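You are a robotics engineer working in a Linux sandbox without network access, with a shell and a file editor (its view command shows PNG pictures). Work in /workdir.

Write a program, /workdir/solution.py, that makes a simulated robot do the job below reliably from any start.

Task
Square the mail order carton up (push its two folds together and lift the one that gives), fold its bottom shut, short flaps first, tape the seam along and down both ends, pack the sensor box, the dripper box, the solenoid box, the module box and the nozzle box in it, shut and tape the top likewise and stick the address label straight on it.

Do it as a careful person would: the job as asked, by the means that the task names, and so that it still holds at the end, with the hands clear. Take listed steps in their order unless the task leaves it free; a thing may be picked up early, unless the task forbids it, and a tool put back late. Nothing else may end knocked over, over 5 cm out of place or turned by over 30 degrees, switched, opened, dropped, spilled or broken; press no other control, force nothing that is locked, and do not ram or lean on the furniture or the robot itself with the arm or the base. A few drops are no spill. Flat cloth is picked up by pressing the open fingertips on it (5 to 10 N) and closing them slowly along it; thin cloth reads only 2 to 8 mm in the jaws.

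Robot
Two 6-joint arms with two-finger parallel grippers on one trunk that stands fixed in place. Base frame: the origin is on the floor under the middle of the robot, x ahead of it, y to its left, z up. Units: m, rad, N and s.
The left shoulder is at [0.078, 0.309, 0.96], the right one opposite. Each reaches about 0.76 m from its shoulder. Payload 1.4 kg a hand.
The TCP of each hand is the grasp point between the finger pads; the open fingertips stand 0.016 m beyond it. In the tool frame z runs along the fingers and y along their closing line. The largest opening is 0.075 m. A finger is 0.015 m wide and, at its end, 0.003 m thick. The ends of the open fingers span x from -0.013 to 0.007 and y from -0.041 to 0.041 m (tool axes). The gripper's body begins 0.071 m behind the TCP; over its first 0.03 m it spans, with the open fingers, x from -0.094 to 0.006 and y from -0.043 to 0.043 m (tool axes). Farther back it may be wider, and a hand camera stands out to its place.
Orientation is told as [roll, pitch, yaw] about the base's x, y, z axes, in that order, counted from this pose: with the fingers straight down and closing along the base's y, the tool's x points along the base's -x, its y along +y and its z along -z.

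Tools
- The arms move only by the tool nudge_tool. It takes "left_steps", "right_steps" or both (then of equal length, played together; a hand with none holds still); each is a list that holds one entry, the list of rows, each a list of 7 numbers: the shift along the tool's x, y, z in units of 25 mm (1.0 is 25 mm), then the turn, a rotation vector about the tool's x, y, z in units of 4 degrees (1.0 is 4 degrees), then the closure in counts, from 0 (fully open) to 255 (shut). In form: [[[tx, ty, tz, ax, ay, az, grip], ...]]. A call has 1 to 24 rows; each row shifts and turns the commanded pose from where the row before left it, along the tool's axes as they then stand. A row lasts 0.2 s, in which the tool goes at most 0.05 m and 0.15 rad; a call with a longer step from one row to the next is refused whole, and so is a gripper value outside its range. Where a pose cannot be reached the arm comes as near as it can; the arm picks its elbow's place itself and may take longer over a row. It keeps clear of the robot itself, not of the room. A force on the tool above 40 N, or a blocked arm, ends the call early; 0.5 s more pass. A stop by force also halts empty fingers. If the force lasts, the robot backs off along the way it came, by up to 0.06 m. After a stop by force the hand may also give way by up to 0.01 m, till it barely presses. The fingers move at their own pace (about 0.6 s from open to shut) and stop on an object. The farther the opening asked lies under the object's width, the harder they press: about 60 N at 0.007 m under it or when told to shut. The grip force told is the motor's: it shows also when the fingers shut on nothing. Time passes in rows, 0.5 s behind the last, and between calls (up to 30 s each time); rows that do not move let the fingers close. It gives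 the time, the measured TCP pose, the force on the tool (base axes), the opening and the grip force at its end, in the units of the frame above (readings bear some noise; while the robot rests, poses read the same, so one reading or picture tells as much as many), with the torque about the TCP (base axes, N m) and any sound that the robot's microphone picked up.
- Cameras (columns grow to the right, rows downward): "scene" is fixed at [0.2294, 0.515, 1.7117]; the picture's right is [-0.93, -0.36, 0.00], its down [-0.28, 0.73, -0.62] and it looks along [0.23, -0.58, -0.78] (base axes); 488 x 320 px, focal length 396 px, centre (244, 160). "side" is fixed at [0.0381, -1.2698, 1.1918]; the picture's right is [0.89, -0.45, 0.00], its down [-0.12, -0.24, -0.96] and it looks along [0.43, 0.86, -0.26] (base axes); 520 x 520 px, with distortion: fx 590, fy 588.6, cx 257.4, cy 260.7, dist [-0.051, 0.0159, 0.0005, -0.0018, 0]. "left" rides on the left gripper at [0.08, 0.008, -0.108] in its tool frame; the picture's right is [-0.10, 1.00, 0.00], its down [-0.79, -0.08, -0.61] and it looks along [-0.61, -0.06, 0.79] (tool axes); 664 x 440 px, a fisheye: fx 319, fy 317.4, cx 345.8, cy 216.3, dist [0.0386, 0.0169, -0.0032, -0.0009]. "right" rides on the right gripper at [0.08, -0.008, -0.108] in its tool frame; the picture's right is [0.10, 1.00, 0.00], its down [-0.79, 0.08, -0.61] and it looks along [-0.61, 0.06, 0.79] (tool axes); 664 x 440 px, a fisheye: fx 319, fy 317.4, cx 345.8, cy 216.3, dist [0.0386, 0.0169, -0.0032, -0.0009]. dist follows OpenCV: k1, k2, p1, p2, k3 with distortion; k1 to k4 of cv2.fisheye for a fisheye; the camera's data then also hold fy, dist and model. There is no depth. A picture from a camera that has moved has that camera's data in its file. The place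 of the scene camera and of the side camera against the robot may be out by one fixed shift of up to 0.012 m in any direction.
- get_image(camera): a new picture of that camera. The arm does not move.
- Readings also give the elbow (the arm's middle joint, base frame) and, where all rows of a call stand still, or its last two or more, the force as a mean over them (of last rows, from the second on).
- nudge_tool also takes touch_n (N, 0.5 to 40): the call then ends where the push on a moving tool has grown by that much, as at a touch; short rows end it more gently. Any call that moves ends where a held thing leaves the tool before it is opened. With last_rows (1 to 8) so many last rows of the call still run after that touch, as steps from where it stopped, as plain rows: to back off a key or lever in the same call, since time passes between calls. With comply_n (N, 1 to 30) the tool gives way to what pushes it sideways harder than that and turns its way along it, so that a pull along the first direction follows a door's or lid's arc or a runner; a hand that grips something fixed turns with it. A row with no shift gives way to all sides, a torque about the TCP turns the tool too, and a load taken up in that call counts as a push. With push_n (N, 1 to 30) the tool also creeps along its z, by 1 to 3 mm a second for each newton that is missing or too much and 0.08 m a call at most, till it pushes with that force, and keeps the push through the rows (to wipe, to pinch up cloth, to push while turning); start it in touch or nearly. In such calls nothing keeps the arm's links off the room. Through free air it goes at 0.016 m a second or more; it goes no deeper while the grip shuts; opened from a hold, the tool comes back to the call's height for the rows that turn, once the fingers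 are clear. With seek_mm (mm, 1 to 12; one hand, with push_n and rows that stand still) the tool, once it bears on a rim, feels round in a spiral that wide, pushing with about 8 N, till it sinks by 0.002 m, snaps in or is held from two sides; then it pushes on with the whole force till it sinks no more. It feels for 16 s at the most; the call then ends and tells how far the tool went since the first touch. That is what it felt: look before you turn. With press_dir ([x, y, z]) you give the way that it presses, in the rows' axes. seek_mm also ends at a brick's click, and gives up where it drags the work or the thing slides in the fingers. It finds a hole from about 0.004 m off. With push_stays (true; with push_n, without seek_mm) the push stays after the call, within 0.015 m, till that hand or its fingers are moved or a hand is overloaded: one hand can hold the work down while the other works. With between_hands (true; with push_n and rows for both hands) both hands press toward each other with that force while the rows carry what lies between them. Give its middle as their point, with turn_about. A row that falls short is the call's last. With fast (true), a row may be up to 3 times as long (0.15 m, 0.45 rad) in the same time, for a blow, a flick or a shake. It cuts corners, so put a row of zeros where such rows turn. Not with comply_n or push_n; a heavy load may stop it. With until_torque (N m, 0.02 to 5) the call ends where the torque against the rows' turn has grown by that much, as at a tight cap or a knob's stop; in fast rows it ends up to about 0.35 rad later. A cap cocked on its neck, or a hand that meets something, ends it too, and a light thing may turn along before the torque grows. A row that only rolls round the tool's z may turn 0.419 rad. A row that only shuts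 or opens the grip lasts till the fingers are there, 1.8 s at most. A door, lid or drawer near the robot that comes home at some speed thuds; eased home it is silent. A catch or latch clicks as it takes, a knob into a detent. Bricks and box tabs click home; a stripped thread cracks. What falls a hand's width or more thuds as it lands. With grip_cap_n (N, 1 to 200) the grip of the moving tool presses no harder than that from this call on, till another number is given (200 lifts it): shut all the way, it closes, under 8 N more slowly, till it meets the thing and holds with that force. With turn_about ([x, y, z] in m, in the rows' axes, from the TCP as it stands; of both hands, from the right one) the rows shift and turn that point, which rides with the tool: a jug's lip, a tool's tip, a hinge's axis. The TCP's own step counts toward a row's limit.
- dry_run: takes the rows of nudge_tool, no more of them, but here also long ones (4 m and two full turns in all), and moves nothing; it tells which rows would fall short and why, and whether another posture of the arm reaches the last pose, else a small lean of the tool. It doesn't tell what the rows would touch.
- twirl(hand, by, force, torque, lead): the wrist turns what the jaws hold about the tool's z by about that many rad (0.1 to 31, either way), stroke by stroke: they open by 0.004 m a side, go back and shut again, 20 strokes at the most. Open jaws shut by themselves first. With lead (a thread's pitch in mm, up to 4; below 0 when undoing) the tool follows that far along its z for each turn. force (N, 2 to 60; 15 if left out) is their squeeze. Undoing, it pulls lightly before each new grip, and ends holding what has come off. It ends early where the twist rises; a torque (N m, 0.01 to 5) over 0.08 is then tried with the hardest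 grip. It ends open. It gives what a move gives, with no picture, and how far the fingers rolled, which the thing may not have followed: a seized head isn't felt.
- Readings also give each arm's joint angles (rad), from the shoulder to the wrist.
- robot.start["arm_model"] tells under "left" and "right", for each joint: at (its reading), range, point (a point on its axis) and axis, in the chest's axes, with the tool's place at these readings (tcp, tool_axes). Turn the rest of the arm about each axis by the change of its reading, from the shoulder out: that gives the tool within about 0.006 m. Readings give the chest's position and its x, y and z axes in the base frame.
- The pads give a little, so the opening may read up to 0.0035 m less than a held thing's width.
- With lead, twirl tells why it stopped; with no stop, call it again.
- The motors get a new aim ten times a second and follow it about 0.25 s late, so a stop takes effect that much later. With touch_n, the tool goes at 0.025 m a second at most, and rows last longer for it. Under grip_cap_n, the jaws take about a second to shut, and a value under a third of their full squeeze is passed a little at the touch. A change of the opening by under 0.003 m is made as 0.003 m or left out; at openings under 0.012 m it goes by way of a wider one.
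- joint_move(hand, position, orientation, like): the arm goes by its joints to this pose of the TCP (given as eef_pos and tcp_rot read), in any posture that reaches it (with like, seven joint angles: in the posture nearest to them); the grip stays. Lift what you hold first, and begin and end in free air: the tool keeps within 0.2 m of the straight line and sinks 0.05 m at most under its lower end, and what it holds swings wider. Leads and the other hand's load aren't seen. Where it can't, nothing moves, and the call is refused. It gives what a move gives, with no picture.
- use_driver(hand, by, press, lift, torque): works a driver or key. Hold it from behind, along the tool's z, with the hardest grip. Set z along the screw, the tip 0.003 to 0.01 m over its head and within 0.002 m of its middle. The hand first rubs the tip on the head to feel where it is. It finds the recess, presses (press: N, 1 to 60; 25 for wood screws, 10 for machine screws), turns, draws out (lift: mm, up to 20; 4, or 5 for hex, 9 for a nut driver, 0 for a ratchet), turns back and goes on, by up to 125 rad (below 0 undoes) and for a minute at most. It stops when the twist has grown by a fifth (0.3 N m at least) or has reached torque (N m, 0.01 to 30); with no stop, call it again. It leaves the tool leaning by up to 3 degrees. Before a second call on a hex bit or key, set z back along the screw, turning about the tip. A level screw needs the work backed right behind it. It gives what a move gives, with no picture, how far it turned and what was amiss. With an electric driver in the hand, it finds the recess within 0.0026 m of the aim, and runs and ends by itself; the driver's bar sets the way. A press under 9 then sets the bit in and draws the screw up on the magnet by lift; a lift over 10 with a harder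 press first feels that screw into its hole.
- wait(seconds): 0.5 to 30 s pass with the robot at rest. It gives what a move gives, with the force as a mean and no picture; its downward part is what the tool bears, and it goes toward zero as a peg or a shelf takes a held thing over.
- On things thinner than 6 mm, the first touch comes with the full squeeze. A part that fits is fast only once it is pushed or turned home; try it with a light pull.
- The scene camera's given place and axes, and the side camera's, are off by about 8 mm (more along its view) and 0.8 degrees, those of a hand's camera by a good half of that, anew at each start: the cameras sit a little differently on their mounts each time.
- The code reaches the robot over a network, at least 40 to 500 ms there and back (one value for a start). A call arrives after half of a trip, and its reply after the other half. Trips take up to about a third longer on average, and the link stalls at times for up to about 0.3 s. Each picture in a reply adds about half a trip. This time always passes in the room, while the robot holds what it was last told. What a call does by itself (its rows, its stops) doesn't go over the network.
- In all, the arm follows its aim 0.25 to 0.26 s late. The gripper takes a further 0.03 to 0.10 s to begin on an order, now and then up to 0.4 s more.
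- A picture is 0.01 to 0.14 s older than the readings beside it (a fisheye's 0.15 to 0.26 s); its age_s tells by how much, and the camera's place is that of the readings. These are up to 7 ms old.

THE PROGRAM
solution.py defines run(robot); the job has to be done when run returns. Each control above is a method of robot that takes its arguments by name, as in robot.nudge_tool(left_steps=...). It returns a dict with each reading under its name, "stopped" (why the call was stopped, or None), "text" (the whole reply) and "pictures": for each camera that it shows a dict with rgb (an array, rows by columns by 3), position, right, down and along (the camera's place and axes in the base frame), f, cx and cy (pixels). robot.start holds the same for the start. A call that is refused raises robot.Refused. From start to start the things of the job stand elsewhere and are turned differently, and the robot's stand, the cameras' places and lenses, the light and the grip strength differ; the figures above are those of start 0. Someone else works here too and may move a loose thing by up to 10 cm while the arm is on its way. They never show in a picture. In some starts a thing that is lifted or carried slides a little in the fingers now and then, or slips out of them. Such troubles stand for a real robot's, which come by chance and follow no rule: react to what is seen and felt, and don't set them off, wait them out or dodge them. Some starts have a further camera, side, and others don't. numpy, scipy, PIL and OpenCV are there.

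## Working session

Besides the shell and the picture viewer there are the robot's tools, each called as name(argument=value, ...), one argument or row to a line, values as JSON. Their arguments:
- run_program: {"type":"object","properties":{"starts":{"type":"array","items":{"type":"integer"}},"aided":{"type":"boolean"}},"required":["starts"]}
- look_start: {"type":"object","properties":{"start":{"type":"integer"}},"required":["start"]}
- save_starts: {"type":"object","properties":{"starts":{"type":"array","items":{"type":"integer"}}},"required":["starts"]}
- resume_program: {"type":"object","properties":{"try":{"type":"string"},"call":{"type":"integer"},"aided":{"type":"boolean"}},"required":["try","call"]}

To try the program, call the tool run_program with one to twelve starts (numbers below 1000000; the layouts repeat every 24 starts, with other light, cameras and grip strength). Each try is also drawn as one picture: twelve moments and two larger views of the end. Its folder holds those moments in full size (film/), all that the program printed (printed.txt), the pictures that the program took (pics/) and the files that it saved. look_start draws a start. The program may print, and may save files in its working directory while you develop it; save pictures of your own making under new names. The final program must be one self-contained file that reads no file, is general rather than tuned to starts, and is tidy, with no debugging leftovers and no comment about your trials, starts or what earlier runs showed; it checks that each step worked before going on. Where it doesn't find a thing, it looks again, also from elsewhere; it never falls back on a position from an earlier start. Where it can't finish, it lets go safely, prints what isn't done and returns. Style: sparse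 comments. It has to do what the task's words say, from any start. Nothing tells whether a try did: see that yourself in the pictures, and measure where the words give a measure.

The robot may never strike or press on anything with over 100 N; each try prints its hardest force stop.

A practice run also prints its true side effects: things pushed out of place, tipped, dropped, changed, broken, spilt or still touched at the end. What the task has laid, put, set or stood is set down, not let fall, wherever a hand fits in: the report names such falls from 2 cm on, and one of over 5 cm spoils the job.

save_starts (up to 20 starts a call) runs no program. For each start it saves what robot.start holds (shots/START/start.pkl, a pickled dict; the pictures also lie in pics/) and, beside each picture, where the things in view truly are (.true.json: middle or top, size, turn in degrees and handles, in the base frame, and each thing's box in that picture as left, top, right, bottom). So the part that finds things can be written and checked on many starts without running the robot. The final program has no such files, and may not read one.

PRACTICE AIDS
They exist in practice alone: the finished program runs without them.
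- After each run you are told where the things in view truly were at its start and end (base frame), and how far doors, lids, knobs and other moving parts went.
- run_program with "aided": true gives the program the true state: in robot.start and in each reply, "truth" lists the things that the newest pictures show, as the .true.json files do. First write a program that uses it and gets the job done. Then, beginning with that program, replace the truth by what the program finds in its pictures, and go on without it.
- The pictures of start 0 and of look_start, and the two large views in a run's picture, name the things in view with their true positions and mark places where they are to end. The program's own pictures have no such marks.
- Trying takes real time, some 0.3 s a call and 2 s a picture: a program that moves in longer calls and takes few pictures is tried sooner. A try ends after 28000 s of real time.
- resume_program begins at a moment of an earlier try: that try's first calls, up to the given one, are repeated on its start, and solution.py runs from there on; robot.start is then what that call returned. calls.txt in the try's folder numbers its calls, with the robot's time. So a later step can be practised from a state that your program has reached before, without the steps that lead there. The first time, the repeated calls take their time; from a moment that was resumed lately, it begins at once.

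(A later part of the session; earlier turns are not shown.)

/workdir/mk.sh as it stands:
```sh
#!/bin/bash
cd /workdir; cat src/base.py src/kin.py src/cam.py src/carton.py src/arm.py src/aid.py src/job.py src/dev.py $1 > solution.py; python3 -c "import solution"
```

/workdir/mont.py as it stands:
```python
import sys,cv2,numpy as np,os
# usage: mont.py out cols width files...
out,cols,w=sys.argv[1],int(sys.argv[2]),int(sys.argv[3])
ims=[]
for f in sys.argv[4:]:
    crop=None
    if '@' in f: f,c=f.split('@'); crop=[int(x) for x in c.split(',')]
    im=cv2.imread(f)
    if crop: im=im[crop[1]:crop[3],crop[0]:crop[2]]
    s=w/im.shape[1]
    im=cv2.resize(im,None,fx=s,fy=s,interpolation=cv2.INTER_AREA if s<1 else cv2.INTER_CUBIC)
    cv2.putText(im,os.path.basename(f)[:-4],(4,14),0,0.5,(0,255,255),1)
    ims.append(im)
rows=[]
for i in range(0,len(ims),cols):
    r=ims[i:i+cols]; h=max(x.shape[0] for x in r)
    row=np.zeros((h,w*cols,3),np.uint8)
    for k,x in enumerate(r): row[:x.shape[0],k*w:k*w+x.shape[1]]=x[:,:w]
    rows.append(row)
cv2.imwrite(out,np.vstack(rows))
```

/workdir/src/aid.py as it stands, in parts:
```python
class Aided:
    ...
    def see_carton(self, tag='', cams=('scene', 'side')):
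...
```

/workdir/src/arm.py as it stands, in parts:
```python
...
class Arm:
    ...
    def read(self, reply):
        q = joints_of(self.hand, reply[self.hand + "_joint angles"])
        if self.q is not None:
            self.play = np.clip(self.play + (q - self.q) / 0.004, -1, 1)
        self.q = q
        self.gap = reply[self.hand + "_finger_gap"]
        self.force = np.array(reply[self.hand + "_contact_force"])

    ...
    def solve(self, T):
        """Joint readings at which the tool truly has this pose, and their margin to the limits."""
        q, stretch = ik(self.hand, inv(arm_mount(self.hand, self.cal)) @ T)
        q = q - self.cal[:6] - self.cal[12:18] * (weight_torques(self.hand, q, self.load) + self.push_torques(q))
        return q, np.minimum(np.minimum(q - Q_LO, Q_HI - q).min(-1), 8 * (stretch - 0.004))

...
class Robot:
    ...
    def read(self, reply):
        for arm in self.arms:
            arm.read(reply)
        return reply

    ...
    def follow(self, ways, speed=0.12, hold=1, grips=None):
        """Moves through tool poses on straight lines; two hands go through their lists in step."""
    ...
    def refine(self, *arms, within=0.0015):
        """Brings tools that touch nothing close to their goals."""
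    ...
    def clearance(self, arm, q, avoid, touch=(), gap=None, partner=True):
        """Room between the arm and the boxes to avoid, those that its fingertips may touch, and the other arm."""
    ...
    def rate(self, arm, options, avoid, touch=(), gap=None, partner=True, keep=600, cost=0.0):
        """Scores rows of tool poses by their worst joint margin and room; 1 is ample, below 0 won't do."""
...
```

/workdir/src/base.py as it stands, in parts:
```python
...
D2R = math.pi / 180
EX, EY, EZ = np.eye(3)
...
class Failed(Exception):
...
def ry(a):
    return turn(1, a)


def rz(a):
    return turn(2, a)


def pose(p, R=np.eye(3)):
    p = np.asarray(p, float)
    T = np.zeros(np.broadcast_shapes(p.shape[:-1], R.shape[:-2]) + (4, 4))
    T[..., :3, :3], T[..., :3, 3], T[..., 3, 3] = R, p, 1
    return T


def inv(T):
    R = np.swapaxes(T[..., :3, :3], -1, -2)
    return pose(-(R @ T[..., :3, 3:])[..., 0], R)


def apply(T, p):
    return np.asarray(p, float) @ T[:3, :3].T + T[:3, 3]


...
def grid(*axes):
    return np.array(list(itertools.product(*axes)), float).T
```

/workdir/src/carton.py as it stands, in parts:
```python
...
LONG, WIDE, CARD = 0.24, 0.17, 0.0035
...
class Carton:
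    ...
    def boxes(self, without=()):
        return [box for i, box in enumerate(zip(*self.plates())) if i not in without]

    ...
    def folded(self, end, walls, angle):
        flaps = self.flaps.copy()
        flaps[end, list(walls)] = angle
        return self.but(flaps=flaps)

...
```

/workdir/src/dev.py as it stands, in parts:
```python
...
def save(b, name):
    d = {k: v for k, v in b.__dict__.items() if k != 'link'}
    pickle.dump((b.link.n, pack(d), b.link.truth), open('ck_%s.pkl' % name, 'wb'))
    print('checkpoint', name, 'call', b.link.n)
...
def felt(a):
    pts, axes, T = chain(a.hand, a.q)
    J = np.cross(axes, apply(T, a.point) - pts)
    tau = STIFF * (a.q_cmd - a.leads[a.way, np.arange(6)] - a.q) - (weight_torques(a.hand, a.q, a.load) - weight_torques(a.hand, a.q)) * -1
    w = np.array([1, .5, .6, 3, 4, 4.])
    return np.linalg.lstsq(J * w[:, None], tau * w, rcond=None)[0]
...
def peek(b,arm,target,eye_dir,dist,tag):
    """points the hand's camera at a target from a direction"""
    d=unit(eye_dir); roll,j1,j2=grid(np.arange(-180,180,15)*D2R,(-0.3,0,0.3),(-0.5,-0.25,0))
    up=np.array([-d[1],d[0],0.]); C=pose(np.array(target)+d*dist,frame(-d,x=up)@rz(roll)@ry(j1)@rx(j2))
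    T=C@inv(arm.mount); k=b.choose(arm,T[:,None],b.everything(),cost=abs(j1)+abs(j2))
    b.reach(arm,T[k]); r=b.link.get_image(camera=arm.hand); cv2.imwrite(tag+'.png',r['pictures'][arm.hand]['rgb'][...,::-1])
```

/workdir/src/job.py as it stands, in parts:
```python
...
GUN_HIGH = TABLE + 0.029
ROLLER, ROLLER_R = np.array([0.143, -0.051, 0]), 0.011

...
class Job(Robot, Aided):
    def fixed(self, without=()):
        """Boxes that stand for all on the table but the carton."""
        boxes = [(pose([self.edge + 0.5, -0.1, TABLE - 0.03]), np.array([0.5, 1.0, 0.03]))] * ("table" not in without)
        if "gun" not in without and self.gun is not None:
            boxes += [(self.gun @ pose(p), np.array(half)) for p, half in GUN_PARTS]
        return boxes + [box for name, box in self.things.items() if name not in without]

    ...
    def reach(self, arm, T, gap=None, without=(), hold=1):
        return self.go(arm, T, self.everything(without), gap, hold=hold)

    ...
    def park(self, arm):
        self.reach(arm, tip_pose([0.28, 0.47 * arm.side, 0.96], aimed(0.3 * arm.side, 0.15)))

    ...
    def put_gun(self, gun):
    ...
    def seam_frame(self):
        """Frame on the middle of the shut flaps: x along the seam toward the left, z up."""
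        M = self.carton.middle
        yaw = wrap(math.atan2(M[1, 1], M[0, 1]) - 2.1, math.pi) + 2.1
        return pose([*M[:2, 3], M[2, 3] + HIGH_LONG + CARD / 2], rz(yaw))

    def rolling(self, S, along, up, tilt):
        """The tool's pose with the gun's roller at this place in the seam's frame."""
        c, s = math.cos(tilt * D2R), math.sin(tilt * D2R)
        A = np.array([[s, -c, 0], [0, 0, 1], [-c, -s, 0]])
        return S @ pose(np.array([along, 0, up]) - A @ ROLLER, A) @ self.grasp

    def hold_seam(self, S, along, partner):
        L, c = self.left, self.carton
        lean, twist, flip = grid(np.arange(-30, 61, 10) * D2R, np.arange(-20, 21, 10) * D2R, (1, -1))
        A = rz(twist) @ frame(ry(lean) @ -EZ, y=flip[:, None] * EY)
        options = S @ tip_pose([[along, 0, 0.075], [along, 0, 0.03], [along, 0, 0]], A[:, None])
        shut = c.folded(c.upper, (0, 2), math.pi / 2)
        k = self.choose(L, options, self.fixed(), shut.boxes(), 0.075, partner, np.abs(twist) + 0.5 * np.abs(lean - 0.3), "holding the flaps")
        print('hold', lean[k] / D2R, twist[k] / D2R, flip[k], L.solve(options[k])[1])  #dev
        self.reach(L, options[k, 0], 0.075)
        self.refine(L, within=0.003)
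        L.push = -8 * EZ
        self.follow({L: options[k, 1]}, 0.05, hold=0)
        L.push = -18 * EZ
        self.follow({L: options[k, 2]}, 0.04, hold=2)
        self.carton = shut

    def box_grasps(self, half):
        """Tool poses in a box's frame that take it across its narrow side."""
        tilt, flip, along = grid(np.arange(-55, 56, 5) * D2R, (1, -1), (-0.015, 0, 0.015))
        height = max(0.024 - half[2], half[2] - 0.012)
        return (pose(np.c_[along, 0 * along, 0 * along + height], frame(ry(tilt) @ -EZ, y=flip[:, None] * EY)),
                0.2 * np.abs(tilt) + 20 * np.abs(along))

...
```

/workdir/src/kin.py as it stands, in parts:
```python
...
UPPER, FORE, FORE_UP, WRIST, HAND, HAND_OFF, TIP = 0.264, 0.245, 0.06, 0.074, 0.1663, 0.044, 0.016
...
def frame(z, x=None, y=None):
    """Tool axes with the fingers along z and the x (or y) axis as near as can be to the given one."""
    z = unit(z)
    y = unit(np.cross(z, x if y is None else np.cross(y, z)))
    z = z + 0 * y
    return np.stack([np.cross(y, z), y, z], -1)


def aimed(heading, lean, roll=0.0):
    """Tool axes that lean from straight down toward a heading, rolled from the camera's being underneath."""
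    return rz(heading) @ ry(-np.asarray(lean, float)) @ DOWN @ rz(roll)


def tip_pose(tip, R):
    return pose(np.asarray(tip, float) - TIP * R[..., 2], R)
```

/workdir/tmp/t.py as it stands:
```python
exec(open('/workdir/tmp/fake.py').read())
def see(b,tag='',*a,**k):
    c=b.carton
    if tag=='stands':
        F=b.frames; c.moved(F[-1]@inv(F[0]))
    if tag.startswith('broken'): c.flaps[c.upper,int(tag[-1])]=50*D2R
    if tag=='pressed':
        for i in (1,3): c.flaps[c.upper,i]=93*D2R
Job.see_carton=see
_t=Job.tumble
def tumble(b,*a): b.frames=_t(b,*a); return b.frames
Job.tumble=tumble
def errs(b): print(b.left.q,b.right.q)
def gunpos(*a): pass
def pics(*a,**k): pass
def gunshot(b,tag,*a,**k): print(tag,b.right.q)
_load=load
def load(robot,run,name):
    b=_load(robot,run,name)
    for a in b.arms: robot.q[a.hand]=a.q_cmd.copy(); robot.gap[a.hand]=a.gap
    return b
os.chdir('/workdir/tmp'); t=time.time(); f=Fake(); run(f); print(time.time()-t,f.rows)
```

```bash
cd /workdir; python3 - <<'E'
s=open('src/job.py').read()
a=s.index('    def hold_seam('); b=s.index('    def box_grasps(')
s=s[:a]+'''    def press_top(self, options, gap, partner, cost):
        """Sets the left hand down on the shut flaps, at the best of these poses that leaves the right arm room."""
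        L, c = self.left, self.carton
        ways = pose(np.outer([0.075, 0.03, 0], EZ)) @ options[:, None]
        shut = c.folded(c.upper, (0, 2), math.pi / 2)
        score = self.rate(L, ways, self.fixed(), shut.boxes(), gap, False, cost=cost)
        best = np.argsort(cost - score)[:300]
        q = L.solve(options[best])[0]
        room = np.min([self.clearance(L, q, (), (), gap, p) for p in partner], 0)
        k = np.argmax(np.minimum(score[best], room / 0.025) - cost[best])
        print('hold', score[best[k]].round(2), room[k].round(3), q[k])  #dev
        if min(score[best[k]], room[k] / 0.015) < -0.2:
            raise Failed("the left hand can't hold the flaps")
        way = ways[best[k]]
        self.reach(L, way[0], gap)
        self.refine(L, within=0.003)
        L.push = -8 * EZ
        self.follow({L: way[1]}, 0.06, hold=0)
        L.push = -20 * EZ
        self.follow({L: way[2]}, 0.04, hold=2)
        self.carton = shut

    def lift_off(self, arm, height=0.06):
        arm.push = None
        self.follow({arm: pose(height * EZ) @ arm.goal}, 0.08)

    def roller(self, S):
        return apply(inv(S) @ self.right.T @ inv(self.grasp), ROLLER)

    def roll(self, S, along, up, tilt, push=(0, 0), speed=0.04, within=None):
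        """Rolls the gun to a place in the seam's frame, pressing by push; what it misses by is made up for."""
        R = self.right
        push = np.array([push[0], 0, push[1]], float)
        R.push = S[:3, :3] @ (push + TAPE_PULL * self.heading)
        free = push == 0
        for _ in range(4):
            self.follow({R: pose(S[:3, :3] @ self.bias) @ self.rolling(S, along, up, tilt)}, speed)
            miss = ([along, 0, up] - self.roller(S)) * free
            self.bias = np.clip(self.bias + 0.7 * miss, -0.02, 0.02)
            print('  roll', (self.roller(S) * 1e3).round(), 'miss', (miss * 1e3).round(), 'bias', (self.bias * 1e3).round(), felt(R) @ S[:3, :3] // 0.5 / 2)  #dev
            if within is None or np.abs(miss).max() < within:
                break

    def start_tape(self, S):
        L, R, r, end = self.left, self.right, ROLLER_R, LONG / 2 + CARD
        partner = R.solve(np.array([self.rolling(S, a, r, -10) for a in (-end, -0.08, -0.035)]))[0]
        along, lean, twist, flip = grid((0.02, 0.035, 0.05), np.arange(-30, 61, 10) * D2R, np.arange(-20, 21, 10) * D2R, (1, -1))
        A = rz(twist) @ frame(ry(lean) @ -EZ, y=flip[:, None] * EY)
        self.press_top(S @ tip_pose(np.outer(along, EX), A), 0.075, partner, np.abs(twist) + 0.5 * np.abs(lean - 0.3) + 5 * along)
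        R.point, self.bias, self.heading = apply(inv(self.grasp), ROLLER), np.zeros(3), np.zeros(3)
        self.reach(R, self.rolling(S, -end - r - 0.03, -0.03, -10))
        self.roll(S, -end - r - 0.008, -0.035, -10, within=0.003)
        self.roll(S, -end - r, -0.035, -10, (7, 0))
        self.heading = EZ
        self.roll(S, -end - r, -0.015, -10, (7, 0))
        self.roll(S, -end - r, -0.004, -10, (5, 0), within=0.003)
        self.roll(S, -end - r, r + 0.003, -10, within=0.003)
        self.heading = EX
        self.roll(S, -end + 0.008, r + 0.003, -10, within=0.003)
        for along in (-end + 0.01, -0.09, -0.065, -0.04):
            self.roll(S, along, r, -10, (0, -8))

    def end_tape(self, S):
        L, R, r, end = self.left, self.right, ROLLER_R, LONG / 2 + CARD
        self.lift_off(L)
        self.park(L)
        for along, tilt in ((-0.01, -15), (0.025, -25), (0.06, -35), (0.09, -45)):
            self.roll(S, along, r, tilt, (0, -8))
        partner = R.solve(np.array([self.rolling(S, *p) for p in ((0.09, r, -45), (end + r, -0.05, -48), (end + r, -0.04, -15))]))[0]
        heading, lean, spin, along, side = grid(np.arange(-75, 31, 15) * D2R, np.arange(25, 71, 15) * D2R, np.arange(-90, 91, 45) * D2R,
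                                                (-0.06, -0.03, 0, 0.03), (-0.06, -0.045))
        options = tip_pose(apply(S, np.c_[along, side, 0 * side]), aimed(L.heading(S[:3, 3]) + heading, lean, spin))
        self.press_top(options, 0, partner, 0.3 * lean + 5 * np.abs(along + 0.02))
'''+s[b:]
s=s.replace("ROLLER, ROLLER_R = np.array([0.143, -0.051, 0]), 0.011","ROLLER, ROLLER_R, TAPE_PULL = np.array([0.143, -0.051, 0]), 0.011, 1.0")
open('src/job.py','w').write(s)
E
cat > exp17.py <<'E'
def run(robot):
    b=load(robot,43,'gun'); L,R=b.arms; b.see_carton('',('scene',))
    S=b.seam_frame(); r,end=ROLLER_R,LONG/2+CARD; print(S[:3,3],math.atan2(S[1,0],S[0,0])/D2R)
    b.start_tape(S); pics(b,'half',('scene','side','right')); save(b,'half')
    b.end_tape(S); pics(b,'held',('scene','side')); b.S=S; save(b,'held')
E
./mk.sh exp17.py; python3 tmp/t.py 2>&1 | grep -v roll | tail -30
```

```text
[ 0.479 -0.131  0.929] 148.5930278552767
hold 1.0 0.036 [-0.894  0.599 -0.175 -1.327 -0.246 -0.16 ]
checkpoint half call 213
hold 1.0 0.041 [-0.519  0.759 -0.366 -1.233  0.647 -0.177]
checkpoint held call 222
0.43767356872558594 263
```

resume_program(
  try="043_start0",
  call=182,
  aided=true,
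)

```text
start 0: the program ran to its end; ended at 423 s after 43 calls; force stops 0; side effects: order carton left is still touched; order carton right top is still touched; order gun is still touched; picture: runs/044_start0/film.png
truly, at the start (base frame, m): mail order carton middle [0.53, -0.195, 0.742], turned -90.0 degrees; sensor box middle [0.725, -0.097, 0.76], turned -152.0 degrees; mail order carton inside top [0.485, -0.195, 0.828], turned -90.0 degrees; dripper box middle [0.408, 0.034, 0.757], turned 169.0 degrees; solenoid box middle [0.668, 0.163, 0.76], turned 23.0 degrees; module box middle [0.424, 0.176, 0.756], turned -95.0 degrees; nozzle box middle [0.62, -0.018, 0.755], turned 13.0 degrees; address label middle [0.705, 0.045, 0.815], turned -90.0 degrees; mail order carton front bottom flap middle [0.436, -0.195, 0.742], turned to 0.0 degrees (shut 90.0, open 0.0); mail order carton left bottom flap middle [0.44, -0.16, 0.749], turned to 0.0 degrees (shut 90.0, open 0.0); mail order carton back bottom flap middle [0.436, -0.365, 0.752], turned to 0.0 degrees (shut 90.0, open 0.0); mail order carton left wall middle [0.53, -0.16, 0.749], turned to 2.0 degrees (shut 90.0, open 0.0); mail order carton right bottom flap middle [0.44, -0.4, 0.745], turned to -0.0 degrees (shut 90.0, open 0.0); mail order carton back wall middle [0.53, -0.365, 0.752], turned to 178.0 degrees (shut 90.0, open 0.0); mail order carton right wall middle [0.53, -0.4, 0.745], turned to 2.0 degrees (shut 90.0, open 0.0); mail order carton left top flap middle [0.62, -0.16, 0.749], turned to 0.0 degrees (shut 90.0, open 0.0)
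truly, at the end (base frame, m): mail order carton middle [0.282, -0.093, 0.859], turned -17.0 degrees; sensor box middle [0.725, -0.097, 0.76], turned -152.0 degrees; mail order carton inside top [0.29, -0.01, 0.909], turned -17.0 degrees; dripper box middle [0.439, 0.317, 0.757], turned 90.0 degrees; solenoid box middle [0.668, 0.163, 0.76], turned 23.0 degrees; module box middle [0.424, 0.176, 0.756], turned -95.0 degrees; nozzle box middle [0.62, -0.012, 0.755], turned 6.0 degrees; address label middle [0.705, 0.045, 0.815], turned -90.0 degrees; mail order carton right top flap middle [0.437, -0.042, 0.817], turned to 7.0 degrees (shut 90.0, open 0.0); red tape gun middle [0.376, -0.065, 1.033], turned -40.0 degrees; mail order carton right wall middle [0.413, -0.043, 0.904], turned to 92.1 degrees (shut 90.0, open 0.0); mail order carton back top flap middle [0.352, 0.075, 0.784], turned to -0.1 degrees (shut 90.0, open 0.0); mail order carton right bottom flap middle [0.358, -0.033, 0.935], turned to 89.7 degrees (shut 90.0, open 0.0); mail order carton front top flap middle [0.312, -0.093, 0.77], turned to -0.1 degrees (shut 90.0, open 0.0); mail order carton back wall middle [0.322, 0.075, 0.873], turned to 87.9 degrees (shut 90.0, open 0.0); mail order carton back bottom flap middle [0.294, 0.034, 0.917], turned to 89.9 degrees (shut 90.0, open 0.0)
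truly, parts that move: mail order carton front bottom flap turns from 90 (shut) to 0 (open) degrees: 0 at the start, 0 to 90.3 on the way, 90 at the end; mail order carton left bottom flap turns from 90 (shut) to 0 (open) degrees: 0 at the start, 0 to 90.1 on the way, 89.7 at the end; mail order carton back bottom flap turns from 90 (shut) to 0 (open) degrees: 0 at the start, -1.4 to 90.3 on the way, 89.9 at the end; mail order carton left wall turns from 90 (shut) to 0 (open) degrees: 2 at the start, 2 to 92.1 on the way, 90 at the end; mail order carton right bottom flap turns from 90 (shut) to 0 (open) degrees: -0 at the start, -0 to 90.1 on the way, 89.7 at the end; mail order carton back wall turns from 90 (shut) to 0 (open) degrees: 178 at the start, 87.9 to 178 on the way, 87.9 at the end; mail order carton right wall turns from 90 (shut) to 0 (open) degrees: 2 at the start, 2 to 92.1 on the way, 92.1 at the end; mail order carton left top flap turns from 90 (shut) to 0 (open) degrees: 0 at the start, 0 to 1.2 on the way, 1.2 at the end
few parts seen
[ 0.479 -0.131  0.929] 148.5930278552767
hold 1.0 0.036 [-0.894  0.599 -0.175 -1.327 -0.246 -0.16 ]
  roll [-146.   -0.  -29.] miss [ 3.  0. -6.] bias [ 2.  0. -4.] [-0.5 -0.5 -1. ]
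  roll [-142.    1.  -37.] miss [-1. -1.  2.] bias [ 2. -0. -3.] [-0.5 -0.5 -0.5]
   [195] heard: rip
  roll [-129.   -2.  -35.] miss [-0.  2.  0.] bias [ 2.  1. -2.] [ 6.   0.  -1.5]
   [196] heard: rip
  roll [-129.   -0.  -15.] miss [-0.  0. -0.] bias [ 2.  1. -3.] [6.5 0.  0. ]
  roll [-128.    1.   -6.] miss [-0. -1.  2.] bias [ 2.  1. -2.] [ 4.5 -0.5  0.5]
  roll [-140.   -0.   19.] miss [ 6.  0. -5.] bias [ 6.  1. -5.] [ 0.  -1.  -0.5]
  roll [-137.   -1.   18.] miss [ 2.  1. -4.] bias [ 8.  2. -8.] [ 0.  -0.5 -0.5]
  roll [-136.   -0.   16.] miss [ 1.  0. -2.] bias [  8.   2. -10.] [ 0.  -0.5 -0.5]
  roll [-102.   -1.   15.] miss [-14.   1.  -1.] bias [ -1.   2. -11.] [ 0.  -0.5 -2. ]
   [202] heard: rip
  roll [-107.   -3.   12.] miss [-8.  3.  2.] bias [-7.  4. -9.] [ 0.  -0.5 -2. ]
  roll [-121.    0.    7.] miss [ 5. -0.  7.] bias [-3.  4. -5.] [ 0.5  0.5 -0.5]
  roll [-117.    2.   14.] miss [ 1. -2.  0.] bias [-3.  3. -5.] [ 0.5  0.  -0.5]
   [205] heard: rip
  roll [-129.   13.   -9.] miss [ 16. -13.   0.] bias [ 8. -7. -5.] [ 3.   0.  -4.5]
  roll [-129.   19.  -24.] miss [ 39. -19.   0.] bias [ 20. -20.  -5.] [ 5.  -1.5 -2. ]
  roll [-124.    7.  -12.] miss [59. -7.  0.] bias [ 20. -20.  -5.] [ 7.  -1.5 -2.5]
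  roll [-120.    7.   -6.] miss [80. -7.  0.] bias [ 20. -20.  -5.] [ 9.  -1.  -1.5]
checkpoint half call 211
   [212] heard: snap
  roll [ 53.  21. -47.] miss [-63. -21.   0.] bias [-20. -20.  -5.] [ 0.5 -1.  -2.5]
  roll [ 50.  29. -58.] miss [-25. -29.   0.] bias [-20. -20.  -5.] [ 0.5 -1.5 -4. ]
  roll [ 56.  31. -51.] miss [  4. -31.   0.] bias [-17. -20.  -5.] [ 2. -1. -4.]
  roll [ 71.  14. -32.] miss [ 19. -14.   0.] bias [ -4. -20.  -5.] [ 2.5  0.5 -4. ]
hold 1.0 0.041 [-0.519  0.759 -0.366 -1.233  0.647 -0.177]
checkpoint held call 225
```

```bash
cd /workdir; python3 - <<'E'
s=open('src/job.py').read()
a=s.index('    def roll(self'); b=s.index('    def box_grasps(')
s=s[:a]+'''    def roll(self, S, along, up, tilt, push=(0, 0), speed=0.04):
        """Rolls the gun to a place in the seam's frame, pressing by push; tells where the roller has got to."""
        R = self.right
        R.push = S[:3, :3] @ [push[0], 0, push[1]]
        self.follow({R: pose(self.drift * S[:3, 1]) @ self.rolling(S, along, up, tilt)}, speed)
        at = self.roller(S)
        self.drift = np.clip(self.drift - 0.5 * at[1], -0.012, 0.012)
        print('  roll', np.round([along * 1e3, up * 1e3, tilt]), push, '->', (at * 1e3).round(), felt(R) @ S[:3, :3] // 0.5 / 2)  #dev
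        return at[0], at[2]

    def start_tape(self, S):
        L, R, r, end = self.left, self.right, ROLLER_R, LONG / 2 + CARD
        partner = R.solve(np.array([self.rolling(S, a, r, -10) for a in (-end, -0.08, -0.035)]))[0]
        along, lean, twist, flip = grid((0.02, 0.035, 0.05), np.arange(-30, 61, 10) * D2R, np.arange(-20, 21, 10) * D2R, (1, -1))
        A = rz(twist) @ frame(ry(lean) @ -EZ, y=flip[:, None] * EY)
        self.press_top(S @ tip_pose(np.outer(along, EX), A), 0.075, partner, np.abs(twist) + 0.5 * np.abs(lean - 0.3) + 5 * along)
        R.point, self.drift = apply(inv(self.grasp), ROLLER), 0.0
        self.reach(R, self.rolling(S, -end - r - 0.03, -0.04, -10))
        self.refine(R, within=0.003)
        self.roll(S, -end - r, -0.04, -10)
        self.roll(S, -end - r, -0.04, -10, (7, 0))
        wall = self.roll(S, -end - r, -0.012, -10, (7, 1))[0]
        for up in np.arange(-0.002, 0.03, 0.005):
            if self.roll(S, wall, up, -10, (5, 1))[0] > wall + r:
                break
        else:
            raise Failed("the tape gun doesn't get over the edge")
        for along in np.linspace(wall + r + 0.022, -0.04, 3):
            at = self.roll(S, along, r, -10, (1, -8))
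            if at[1] < 0:
                raise Failed("the tape gun has slipped off the top")

    def end_tape(self, S):
        L, R, r, end = self.left, self.right, ROLLER_R, LONG / 2 + CARD
        self.lift_off(L)
        self.park(L)
        for along, tilt in ((0, -20), (0.045, -33), (0.085, -45)):
            top = self.roll(S, along, r, tilt, (1, -8))[1]
        partner = R.solve(np.array([self.rolling(S, *p) for p in ((0.09, r, -45), (end + r, -0.05, -48), (end + r, -0.04, -15))]))[0]
        heading, lean, spin, along, side = grid(np.arange(-75, 31, 15) * D2R, np.arange(25, 71, 15) * D2R, np.arange(-90, 91, 45) * D2R,
                                                (-0.06, -0.03, 0, 0.03), (-0.06, -0.045))
        options = tip_pose(apply(S, np.c_[along, side, 0 * side]), aimed(L.heading(S[:3, 3]) + heading, lean, spin))
        self.press_top(options, 0, partner, 0.3 * lean + 5 * np.abs(along + 0.02))
        self.top = top

    def far_end(self, S):
        L, R, r, end, top = self.left, self.right, ROLLER_R, LONG / 2 + CARD, self.top
        for along in np.arange(end - 0.01, end + 0.04, 0.007):
            if self.roll(S, along, r, -48, (1, -6))[1] < top - r:
                break
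        else:
            raise Failed("the tape gun doesn't get over the far edge")
        self.roll(S, end + r, top - r - 0.016, -48, (0, -1))
        for down in (0.018, 0.03, 0.045):
            self.roll(S, end + r, top - r - down, -48, (-7, -1))
'''+s[b:]
open('src/job.py','w').write(s)
E
cat > exp17.py <<'E'
def run(robot):
    b=load(robot,43,'gun'); L,R=b.arms
    S=b.seam_frame(); r,end=ROLLER_R,LONG/2+CARD
    b.start_tape(S); pics(b,'half',('scene','side','right')); save(b,'half')
    b.end_tape(S); pics(b,'held',('scene','side')); b.S=S; save(b,'held')
    b.far_end(S); pics(b,'down',('scene','side')); save(b,'down')
E
./mk.sh exp17.py
```

```text
(no output)
```

resume_program(
  try="043_start0",
  call=182,
  aided=true,
)

```text
start 0: the program ran to its end; ended at 423 s after 43 calls; force stops 0; side effects: order carton back bottom is still touched; order gun is still touched; picture: runs/045_start0/film.png
truly, at the start (base frame, m): mail order carton middle [0.53, -0.195, 0.742], turned -90.0 degrees; sensor box middle [0.725, -0.097, 0.76], turned -152.0 degrees; mail order carton inside top [0.485, -0.195, 0.828], turned -90.0 degrees; dripper box middle [0.408, 0.034, 0.757], turned 169.0 degrees; solenoid box middle [0.668, 0.163, 0.76], turned 23.0 degrees; module box middle [0.424, 0.176, 0.756], turned -95.0 degrees; nozzle box middle [0.62, -0.018, 0.755], turned 13.0 degrees; address label middle [0.705, 0.045, 0.815], turned -90.0 degrees; mail order carton front bottom flap middle [0.436, -0.195, 0.742], turned to 0.0 degrees (shut 90.0, open 0.0); mail order carton left bottom flap middle [0.44, -0.16, 0.749], turned to 0.0 degrees (shut 90.0, open 0.0); mail order carton back bottom flap middle [0.436, -0.365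, 0.752], turned to 0.0 degrees (shut 90.0, open 0.0); mail order carton left wall middle [0.53, -0.16, 0.749], turned to 2.0 degrees (shut 90.0, open 0.0); mail order carton right bottom flap middle [0.44, -0.4, 0.745], turned to -0.0 degrees (shut 90.0, open 0.0); mail order carton back wall middle [0.53, -0.365, 0.752], turned to 178.0 degrees (shut 90.0, open 0.0); mail order carton right wall middle [0.53, -0.4, 0.745], turned to 2.0 degrees (shut 90.0, open 0.0); mail order carton left top flap middle [0.62, -0.16, 0.749], turned to 0.0 degrees (shut 90.0, open 0.0)
truly, at the end (base frame, m): mail order carton middle [0.43, -0.219, 0.876], turned -30.0 degrees; sensor box middle [0.725, -0.097, 0.76], turned -152.0 degrees; mail order carton inside top [0.474, -0.144, 0.92], turned -30.0 degrees; dripper box middle [0.439, 0.317, 0.757], turned 90.0 degrees; solenoid box middle [0.668, 0.163, 0.76], turned 23.0 degrees; module box middle [0.424, 0.176, 0.756], turned -95.0 degrees; nozzle box middle [0.62, -0.012, 0.755], turned 6.0 degrees; address label middle [0.705, 0.045, 0.815], turned -90.0 degrees; mail order carton back bottom flap middle [0.495, -0.106, 0.926], turned to 90.3 degrees (shut 90.0, open 0.0); mail order carton back wall middle [0.517, -0.068, 0.876], turned to 89.7 degrees (shut 90.0, open 0.0); red tape gun middle [0.307, -0.023, 1.004], turned -34.0 degrees; mail order carton front bottom flap middle [0.452, -0.181, 0.926], turned to 90.2 degrees (shut 90.0, open 0.0); mail order carton right bottom flap middle [0.541, -0.184, 0.923], turned to 90.0 degrees (shut 90.0, open 0.0); mail order carton left wall middle [0.368, -0.082, 0.876], turned to 90.3 degrees (shut 90.0, open 0.0); mail order carton back top flap middle [0.52, -0.064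, 0.782], turned to -6.7 degrees (shut 90.0, open 0.0); mail order carton right wall middle [0.579, -0.205, 0.876], turned to 90.3 degrees (shut 90.0, open 0.0)
truly, parts that move: mail order carton front bottom flap turns from 90 (shut) to 0 (open) degrees: 0 at the start, 0 to 90.3 on the way, 90.2 at the end; mail order carton left bottom flap turns from 90 (shut) to 0 (open) degrees: 0 at the start, 0 to 90.2 on the way, 90 at the end; mail order carton back bottom flap turns from 90 (shut) to 0 (open) degrees: 0 at the start, 0 to 90.3 on the way, 90.3 at the end; mail order carton left wall turns from 90 (shut) to 0 (open) degrees: 2 at the start, 2 to 90.8 on the way, 90.3 at the end; mail order carton right bottom flap turns from 90 (shut) to 0 (open) degrees: -0 at the start, -0 to 90.1 on the way, 90 at the end; mail order carton back wall turns from 90 (shut) to 0 (open) degrees: 178 at the start, 89.2 to 178 on the way, 89.7 at the end; mail order carton right wall turns from 90 (shut) to 0 (open) degrees: 2 at the start, 2 to 90.8 on the way, 90.3 at the end; mail order carton left top flap turns from 90 (shut) to 0 (open) degrees: 0 at the start, 0 to 1.2 on the way, 1.2 at the end
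hold 1.0 0.036 [-0.894  0.599 -0.175 -1.327 -0.246 -0.16 ]
  roll [-134.  -40.  -10.] (0, 0) -> [-139.    3.  -38.] [-0.5 -1.  -1. ]
   [194] heard: rip
  roll [-134.  -40.  -10.] (7, 0) -> [-130.   -1.  -40.] [ 6.  -0.5 -1. ]
   [195] heard: rip
  roll [-134.  -12.  -10.] (7, 1) -> [-131.   -0.  -11.] [ 6.5 -0.5  0. ]
  roll [-131.   -2.  -10.] (5, 1) -> [-129.    0.    4.] [ 4.5 -1.  -0.5]
   [197] heard: rip
  roll [-131.    3.  -10.] (5, 1) -> [-120.   -3.   11.] [ 4.   0.  -0.5]
   [198] heard: rip
  roll [-131.    8.  -10.] (5, 1) -> [-94.  -1.  14.] [ 2.  -0.5 -2. ]
  roll [-98.  11. -10.] (1, -8) -> [-85.   5.  15.] [  0.  -2. -10.]
   [200] heard: rip
  roll [-69.  11. -10.] (1, -8) -> [-65.   2.  15.] [ 0.5 -1.  -9. ]
   [201] heard: rip
  roll [-40.  11. -10.] (1, -8) -> [-39.   1.  14.] [  0.5  -1.5 -10. ]
checkpoint half call 204
   [207] heard: rip, rip
  roll [  0.  11. -20.] (1, -8) -> [ 7.  1. 14.] [ -0.5  -2.5 -11. ]
   [208] heard: rip, rip
  roll [ 45.  11. -33.] (1, -8) -> [54.  1. 12.] [ -1.   -2.5 -10.5]
   [209] heard: rip, rip
  roll [ 85.  11. -45.] (1, -8) -> [91. -0. 11.] [-1. -2. -9.]
hold 1.0 0.041 [-0.519  0.759 -0.366 -1.233  0.647 -0.177]
checkpoint held call 217
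  roll [114.  11. -48.] (1, -6) -> [114.  -7.   9.] [ 2.5  2.  -4.5]
   [219] heard: rip
  roll [121.  11. -48.] (1, -6) -> [137.  12. -13.] [-1.5 -1.5 -4.5]
  roll [134. -16. -48.] (0, -1) -> [137.  -2. -32.] [2.5 3.5 3.5]
   [221] heard: rip
  roll [134. -18. -48.] (-7, -1) -> [133.   2. -21.] [-7.  -0.5 -0.5]
   [222] heard: rip
  roll [134. -30. -48.] (-7, -1) -> [133.   3. -43.] [-7.  -0.5  0. ]
  roll [134. -45. -48.] (-7, -1) -> [133.   1. -55.] [-5.5  1.   1. ]
checkpoint down call 225
```

```bash
cd /workdir/runs/045_start0; python3 ../../mont.py /workdir/tmp/m.png 3 440 half_scene.png@150,60,400,260 half_side.png@130,130,400,380 half_right.png down_scene.png@150,60,400,260 down_side.png@130,130,400,380 held_side.png@130,130,400,380; cd /workdir
```

```text
(no output)
```

View /workdir/tmp/m.png

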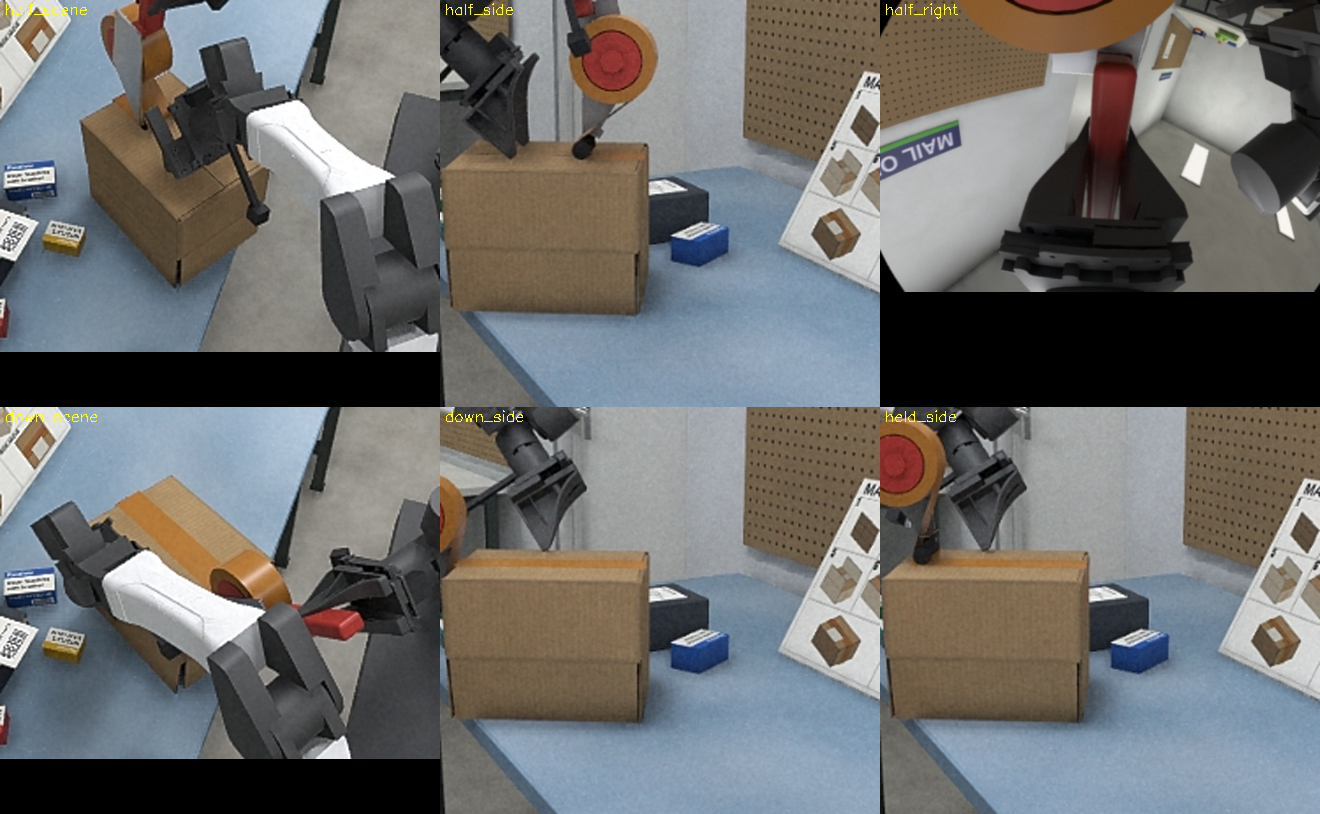

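```bash
cd /workdir; cat > exp17.py <<'E'
def run(robot):
    b=load(robot,45,'down'); L,R=b.arms
    S=b.S; r,end=ROLLER_R,LONG/2+CARD
    for tilt in (-40,-32,-24,-16,-8):
        b.roll(S,end+r+max(0,0.025*math.sin((tilt+64)*D2R)-r),-0.048,tilt,(-5,0))
        if 'snap' in b.link.last['text']: break
    b.roll(S,end+r+0.03,-0.045,tilt)
    b.roll(S,end+r+0.04,0.0,tilt)
    b.roll(S,end+r+0.02,0.05,tilt)
    R.push=None; R.point=TIP*EZ
    b.lift_off(L); b.park(L)
    b.put_gun(pose([0.5,-0.58,GUN_HIGH],rz(30*D2R))); b.see_carton('taped'); save(b,'taped')
    peek(b,R,apply(S,[-end,0,-0.03]),apply(S,[-0.6,0.8,0.5])-S[:3,3],0.25,'e0')
    b.park(R)
    peek(b,L,apply(S,[end,0,-0.03]),apply(S,[0.9,-0.5,0.6])-S[:3,3],0.2,'e1')
E
./mk.sh exp17.py;  python3 tmp/t.py 2>&1 | tail -5
```

```text
                                                       ~~~^^^
  File "<string>", line 1312, in run
  File "<string>", line 1299, in peek
  File "<string>", line 1235, in call
AttributeError: 'Fake' object has no attribute 'get_image'
```

resume_program(
  try="045_start0",
  call=225,
  aided=true,
)

```text
start 0: the program ran to its end; ended at 483 s after 23 calls; force stops 0; side effects: none; picture: runs/046_start0/film.png
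truly, at the start (base frame, m): mail order carton middle [0.53, -0.195, 0.742], turned -90.0 degrees; sensor box middle [0.725, -0.097, 0.76], turned -152.0 degrees; mail order carton inside top [0.485, -0.195, 0.828], turned -90.0 degrees; dripper box middle [0.408, 0.034, 0.757], turned 169.0 degrees; solenoid box middle [0.668, 0.163, 0.76], turned 23.0 degrees; module box middle [0.424, 0.176, 0.756], turned -95.0 degrees; nozzle box middle [0.62, -0.018, 0.755], turned 13.0 degrees; address label middle [0.705, 0.045, 0.815], turned -90.0 degrees; mail order carton front bottom flap middle [0.436, -0.195, 0.742], turned to 0.0 degrees (shut 90.0, open 0.0); mail order carton left bottom flap middle [0.44, -0.16, 0.749], turned to 0.0 degrees (shut 90.0, open 0.0); mail order carton back bottom flap middle [0.436, -0.365, 0.752], turned to 0.0 degrees (shut 90.0, open 0.0); mail order carton left wall middle [0.53, -0.16, 0.749], turned to 2.0 degrees (shut 90.0, open 0.0); mail order carton right bottom flap middle [0.44, -0.4, 0.745], turned to -0.0 degrees (shut 90.0, open 0.0); mail order carton back wall middle [0.53, -0.365, 0.752], turned to 178.0 degrees (shut 90.0, open 0.0); mail order carton right wall middle [0.53, -0.4, 0.745], turned to 2.0 degrees (shut 90.0, open 0.0); mail order carton left top flap middle [0.62, -0.16, 0.749], turned to 0.0 degrees (shut 90.0, open 0.0)
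truly, at the end (base frame, m): mail order carton middle [0.435, -0.214, 0.876], turned -30.0 degrees; sensor box middle [0.725, -0.097, 0.76], turned -152.0 degrees; mail order carton inside top [0.478, -0.139, 0.921], turned -30.0 degrees; dripper box middle [0.439, 0.317, 0.757], turned 90.0 degrees; solenoid box middle [0.668, 0.163, 0.76], turned 23.0 degrees; module box middle [0.424, 0.176, 0.756], turned -95.0 degrees; nozzle box middle [0.62, -0.012, 0.755], turned 6.0 degrees; address label middle [0.705, 0.045, 0.815], turned -90.0 degrees; mail order carton left wall middle [0.373, -0.077, 0.876], turned to 90.3 degrees (shut 90.0, open 0.0); mail order carton left bottom flap middle [0.41, -0.099, 0.923], turned to 90.0 degrees (shut 90.0, open 0.0); mail order carton left top flap middle [0.374, -0.077, 0.787], turned to 1.2 degrees (shut 90.0, open 0.0); mail order carton back bottom flap middle [0.5, -0.101, 0.927], turned to 90.3 degrees (shut 90.0, open 0.0); mail order carton back wall middle [0.521, -0.063, 0.876], turned to 89.7 degrees (shut 90.0, open 0.0); mail order carton front bottom flap middle [0.456, -0.177, 0.927], turned to 90.2 degrees (shut 90.0, open 0.0); mail order carton back top flap middle [0.522, -0.062, 0.783], turned to -1.9 degrees (shut 90.0, open 0.0); mail order carton right bottom flap middle [0.546, -0.179, 0.923], turned to 90.0 degrees (shut 90.0, open 0.0)
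truly, parts that move: mail order carton front bottom flap turns from 90 (shut) to 0 (open) degrees: 0 at the start, 0 to 90.3 on the way, 90.2 at the end; mail order carton left bottom flap turns from 90 (shut) to 0 (open) degrees: 0 at the start, 0 to 90.2 on the way, 90 at the end; mail order carton back bottom flap turns from 90 (shut) to 0 (open) degrees: 0 at the start, 0 to 90.3 on the way, 90.3 at the end; mail order carton left wall turns from 90 (shut) to 0 (open) degrees: 2 at the start, 2 to 90.8 on the way, 90.3 at the end; mail order carton right bottom flap turns from 90 (shut) to 0 (open) degrees: -0 at the start, -0 to 90.1 on the way, 90 at the end; mail order carton back wall turns from 90 (shut) to 0 (open) degrees: 178 at the start, 89.2 to 178 on the way, 89.7 at the end; mail order carton right wall turns from 90 (shut) to 0 (open) degrees: 2 at the start, 2 to 90.8 on the way, 90.3 at the end; mail order carton left top flap turns from 90 (shut) to 0 (open) degrees: 0 at the start, 0 to 1.2 on the way, 1.2 at the end
   [226] heard: snap
  roll [134. -48. -40.] (-5, 0) -> [134.  -5. -44.] [-6.5 -2.  -2. ]
  roll [164. -45. -40.] (0, 0) -> [161.  -2. -56.] [3.5 5.5 5.5]
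  roll [175.   0. -40.] (0, 0) -> [172.  -5.   5.] [0.5 1.  0. ]
  roll [154.  50. -40.] (0, 0) -> [154.  -1.  55.] [0.  0.5 0. ]
few parts seen
checkpoint taped call 240
```

```bash
cd /workdir/runs/046_start0; python3 ../../mont.py /workdir/tmp/m.png 2 560 e0.png e1.png; cd /workdir
```

```text
(no output)
```

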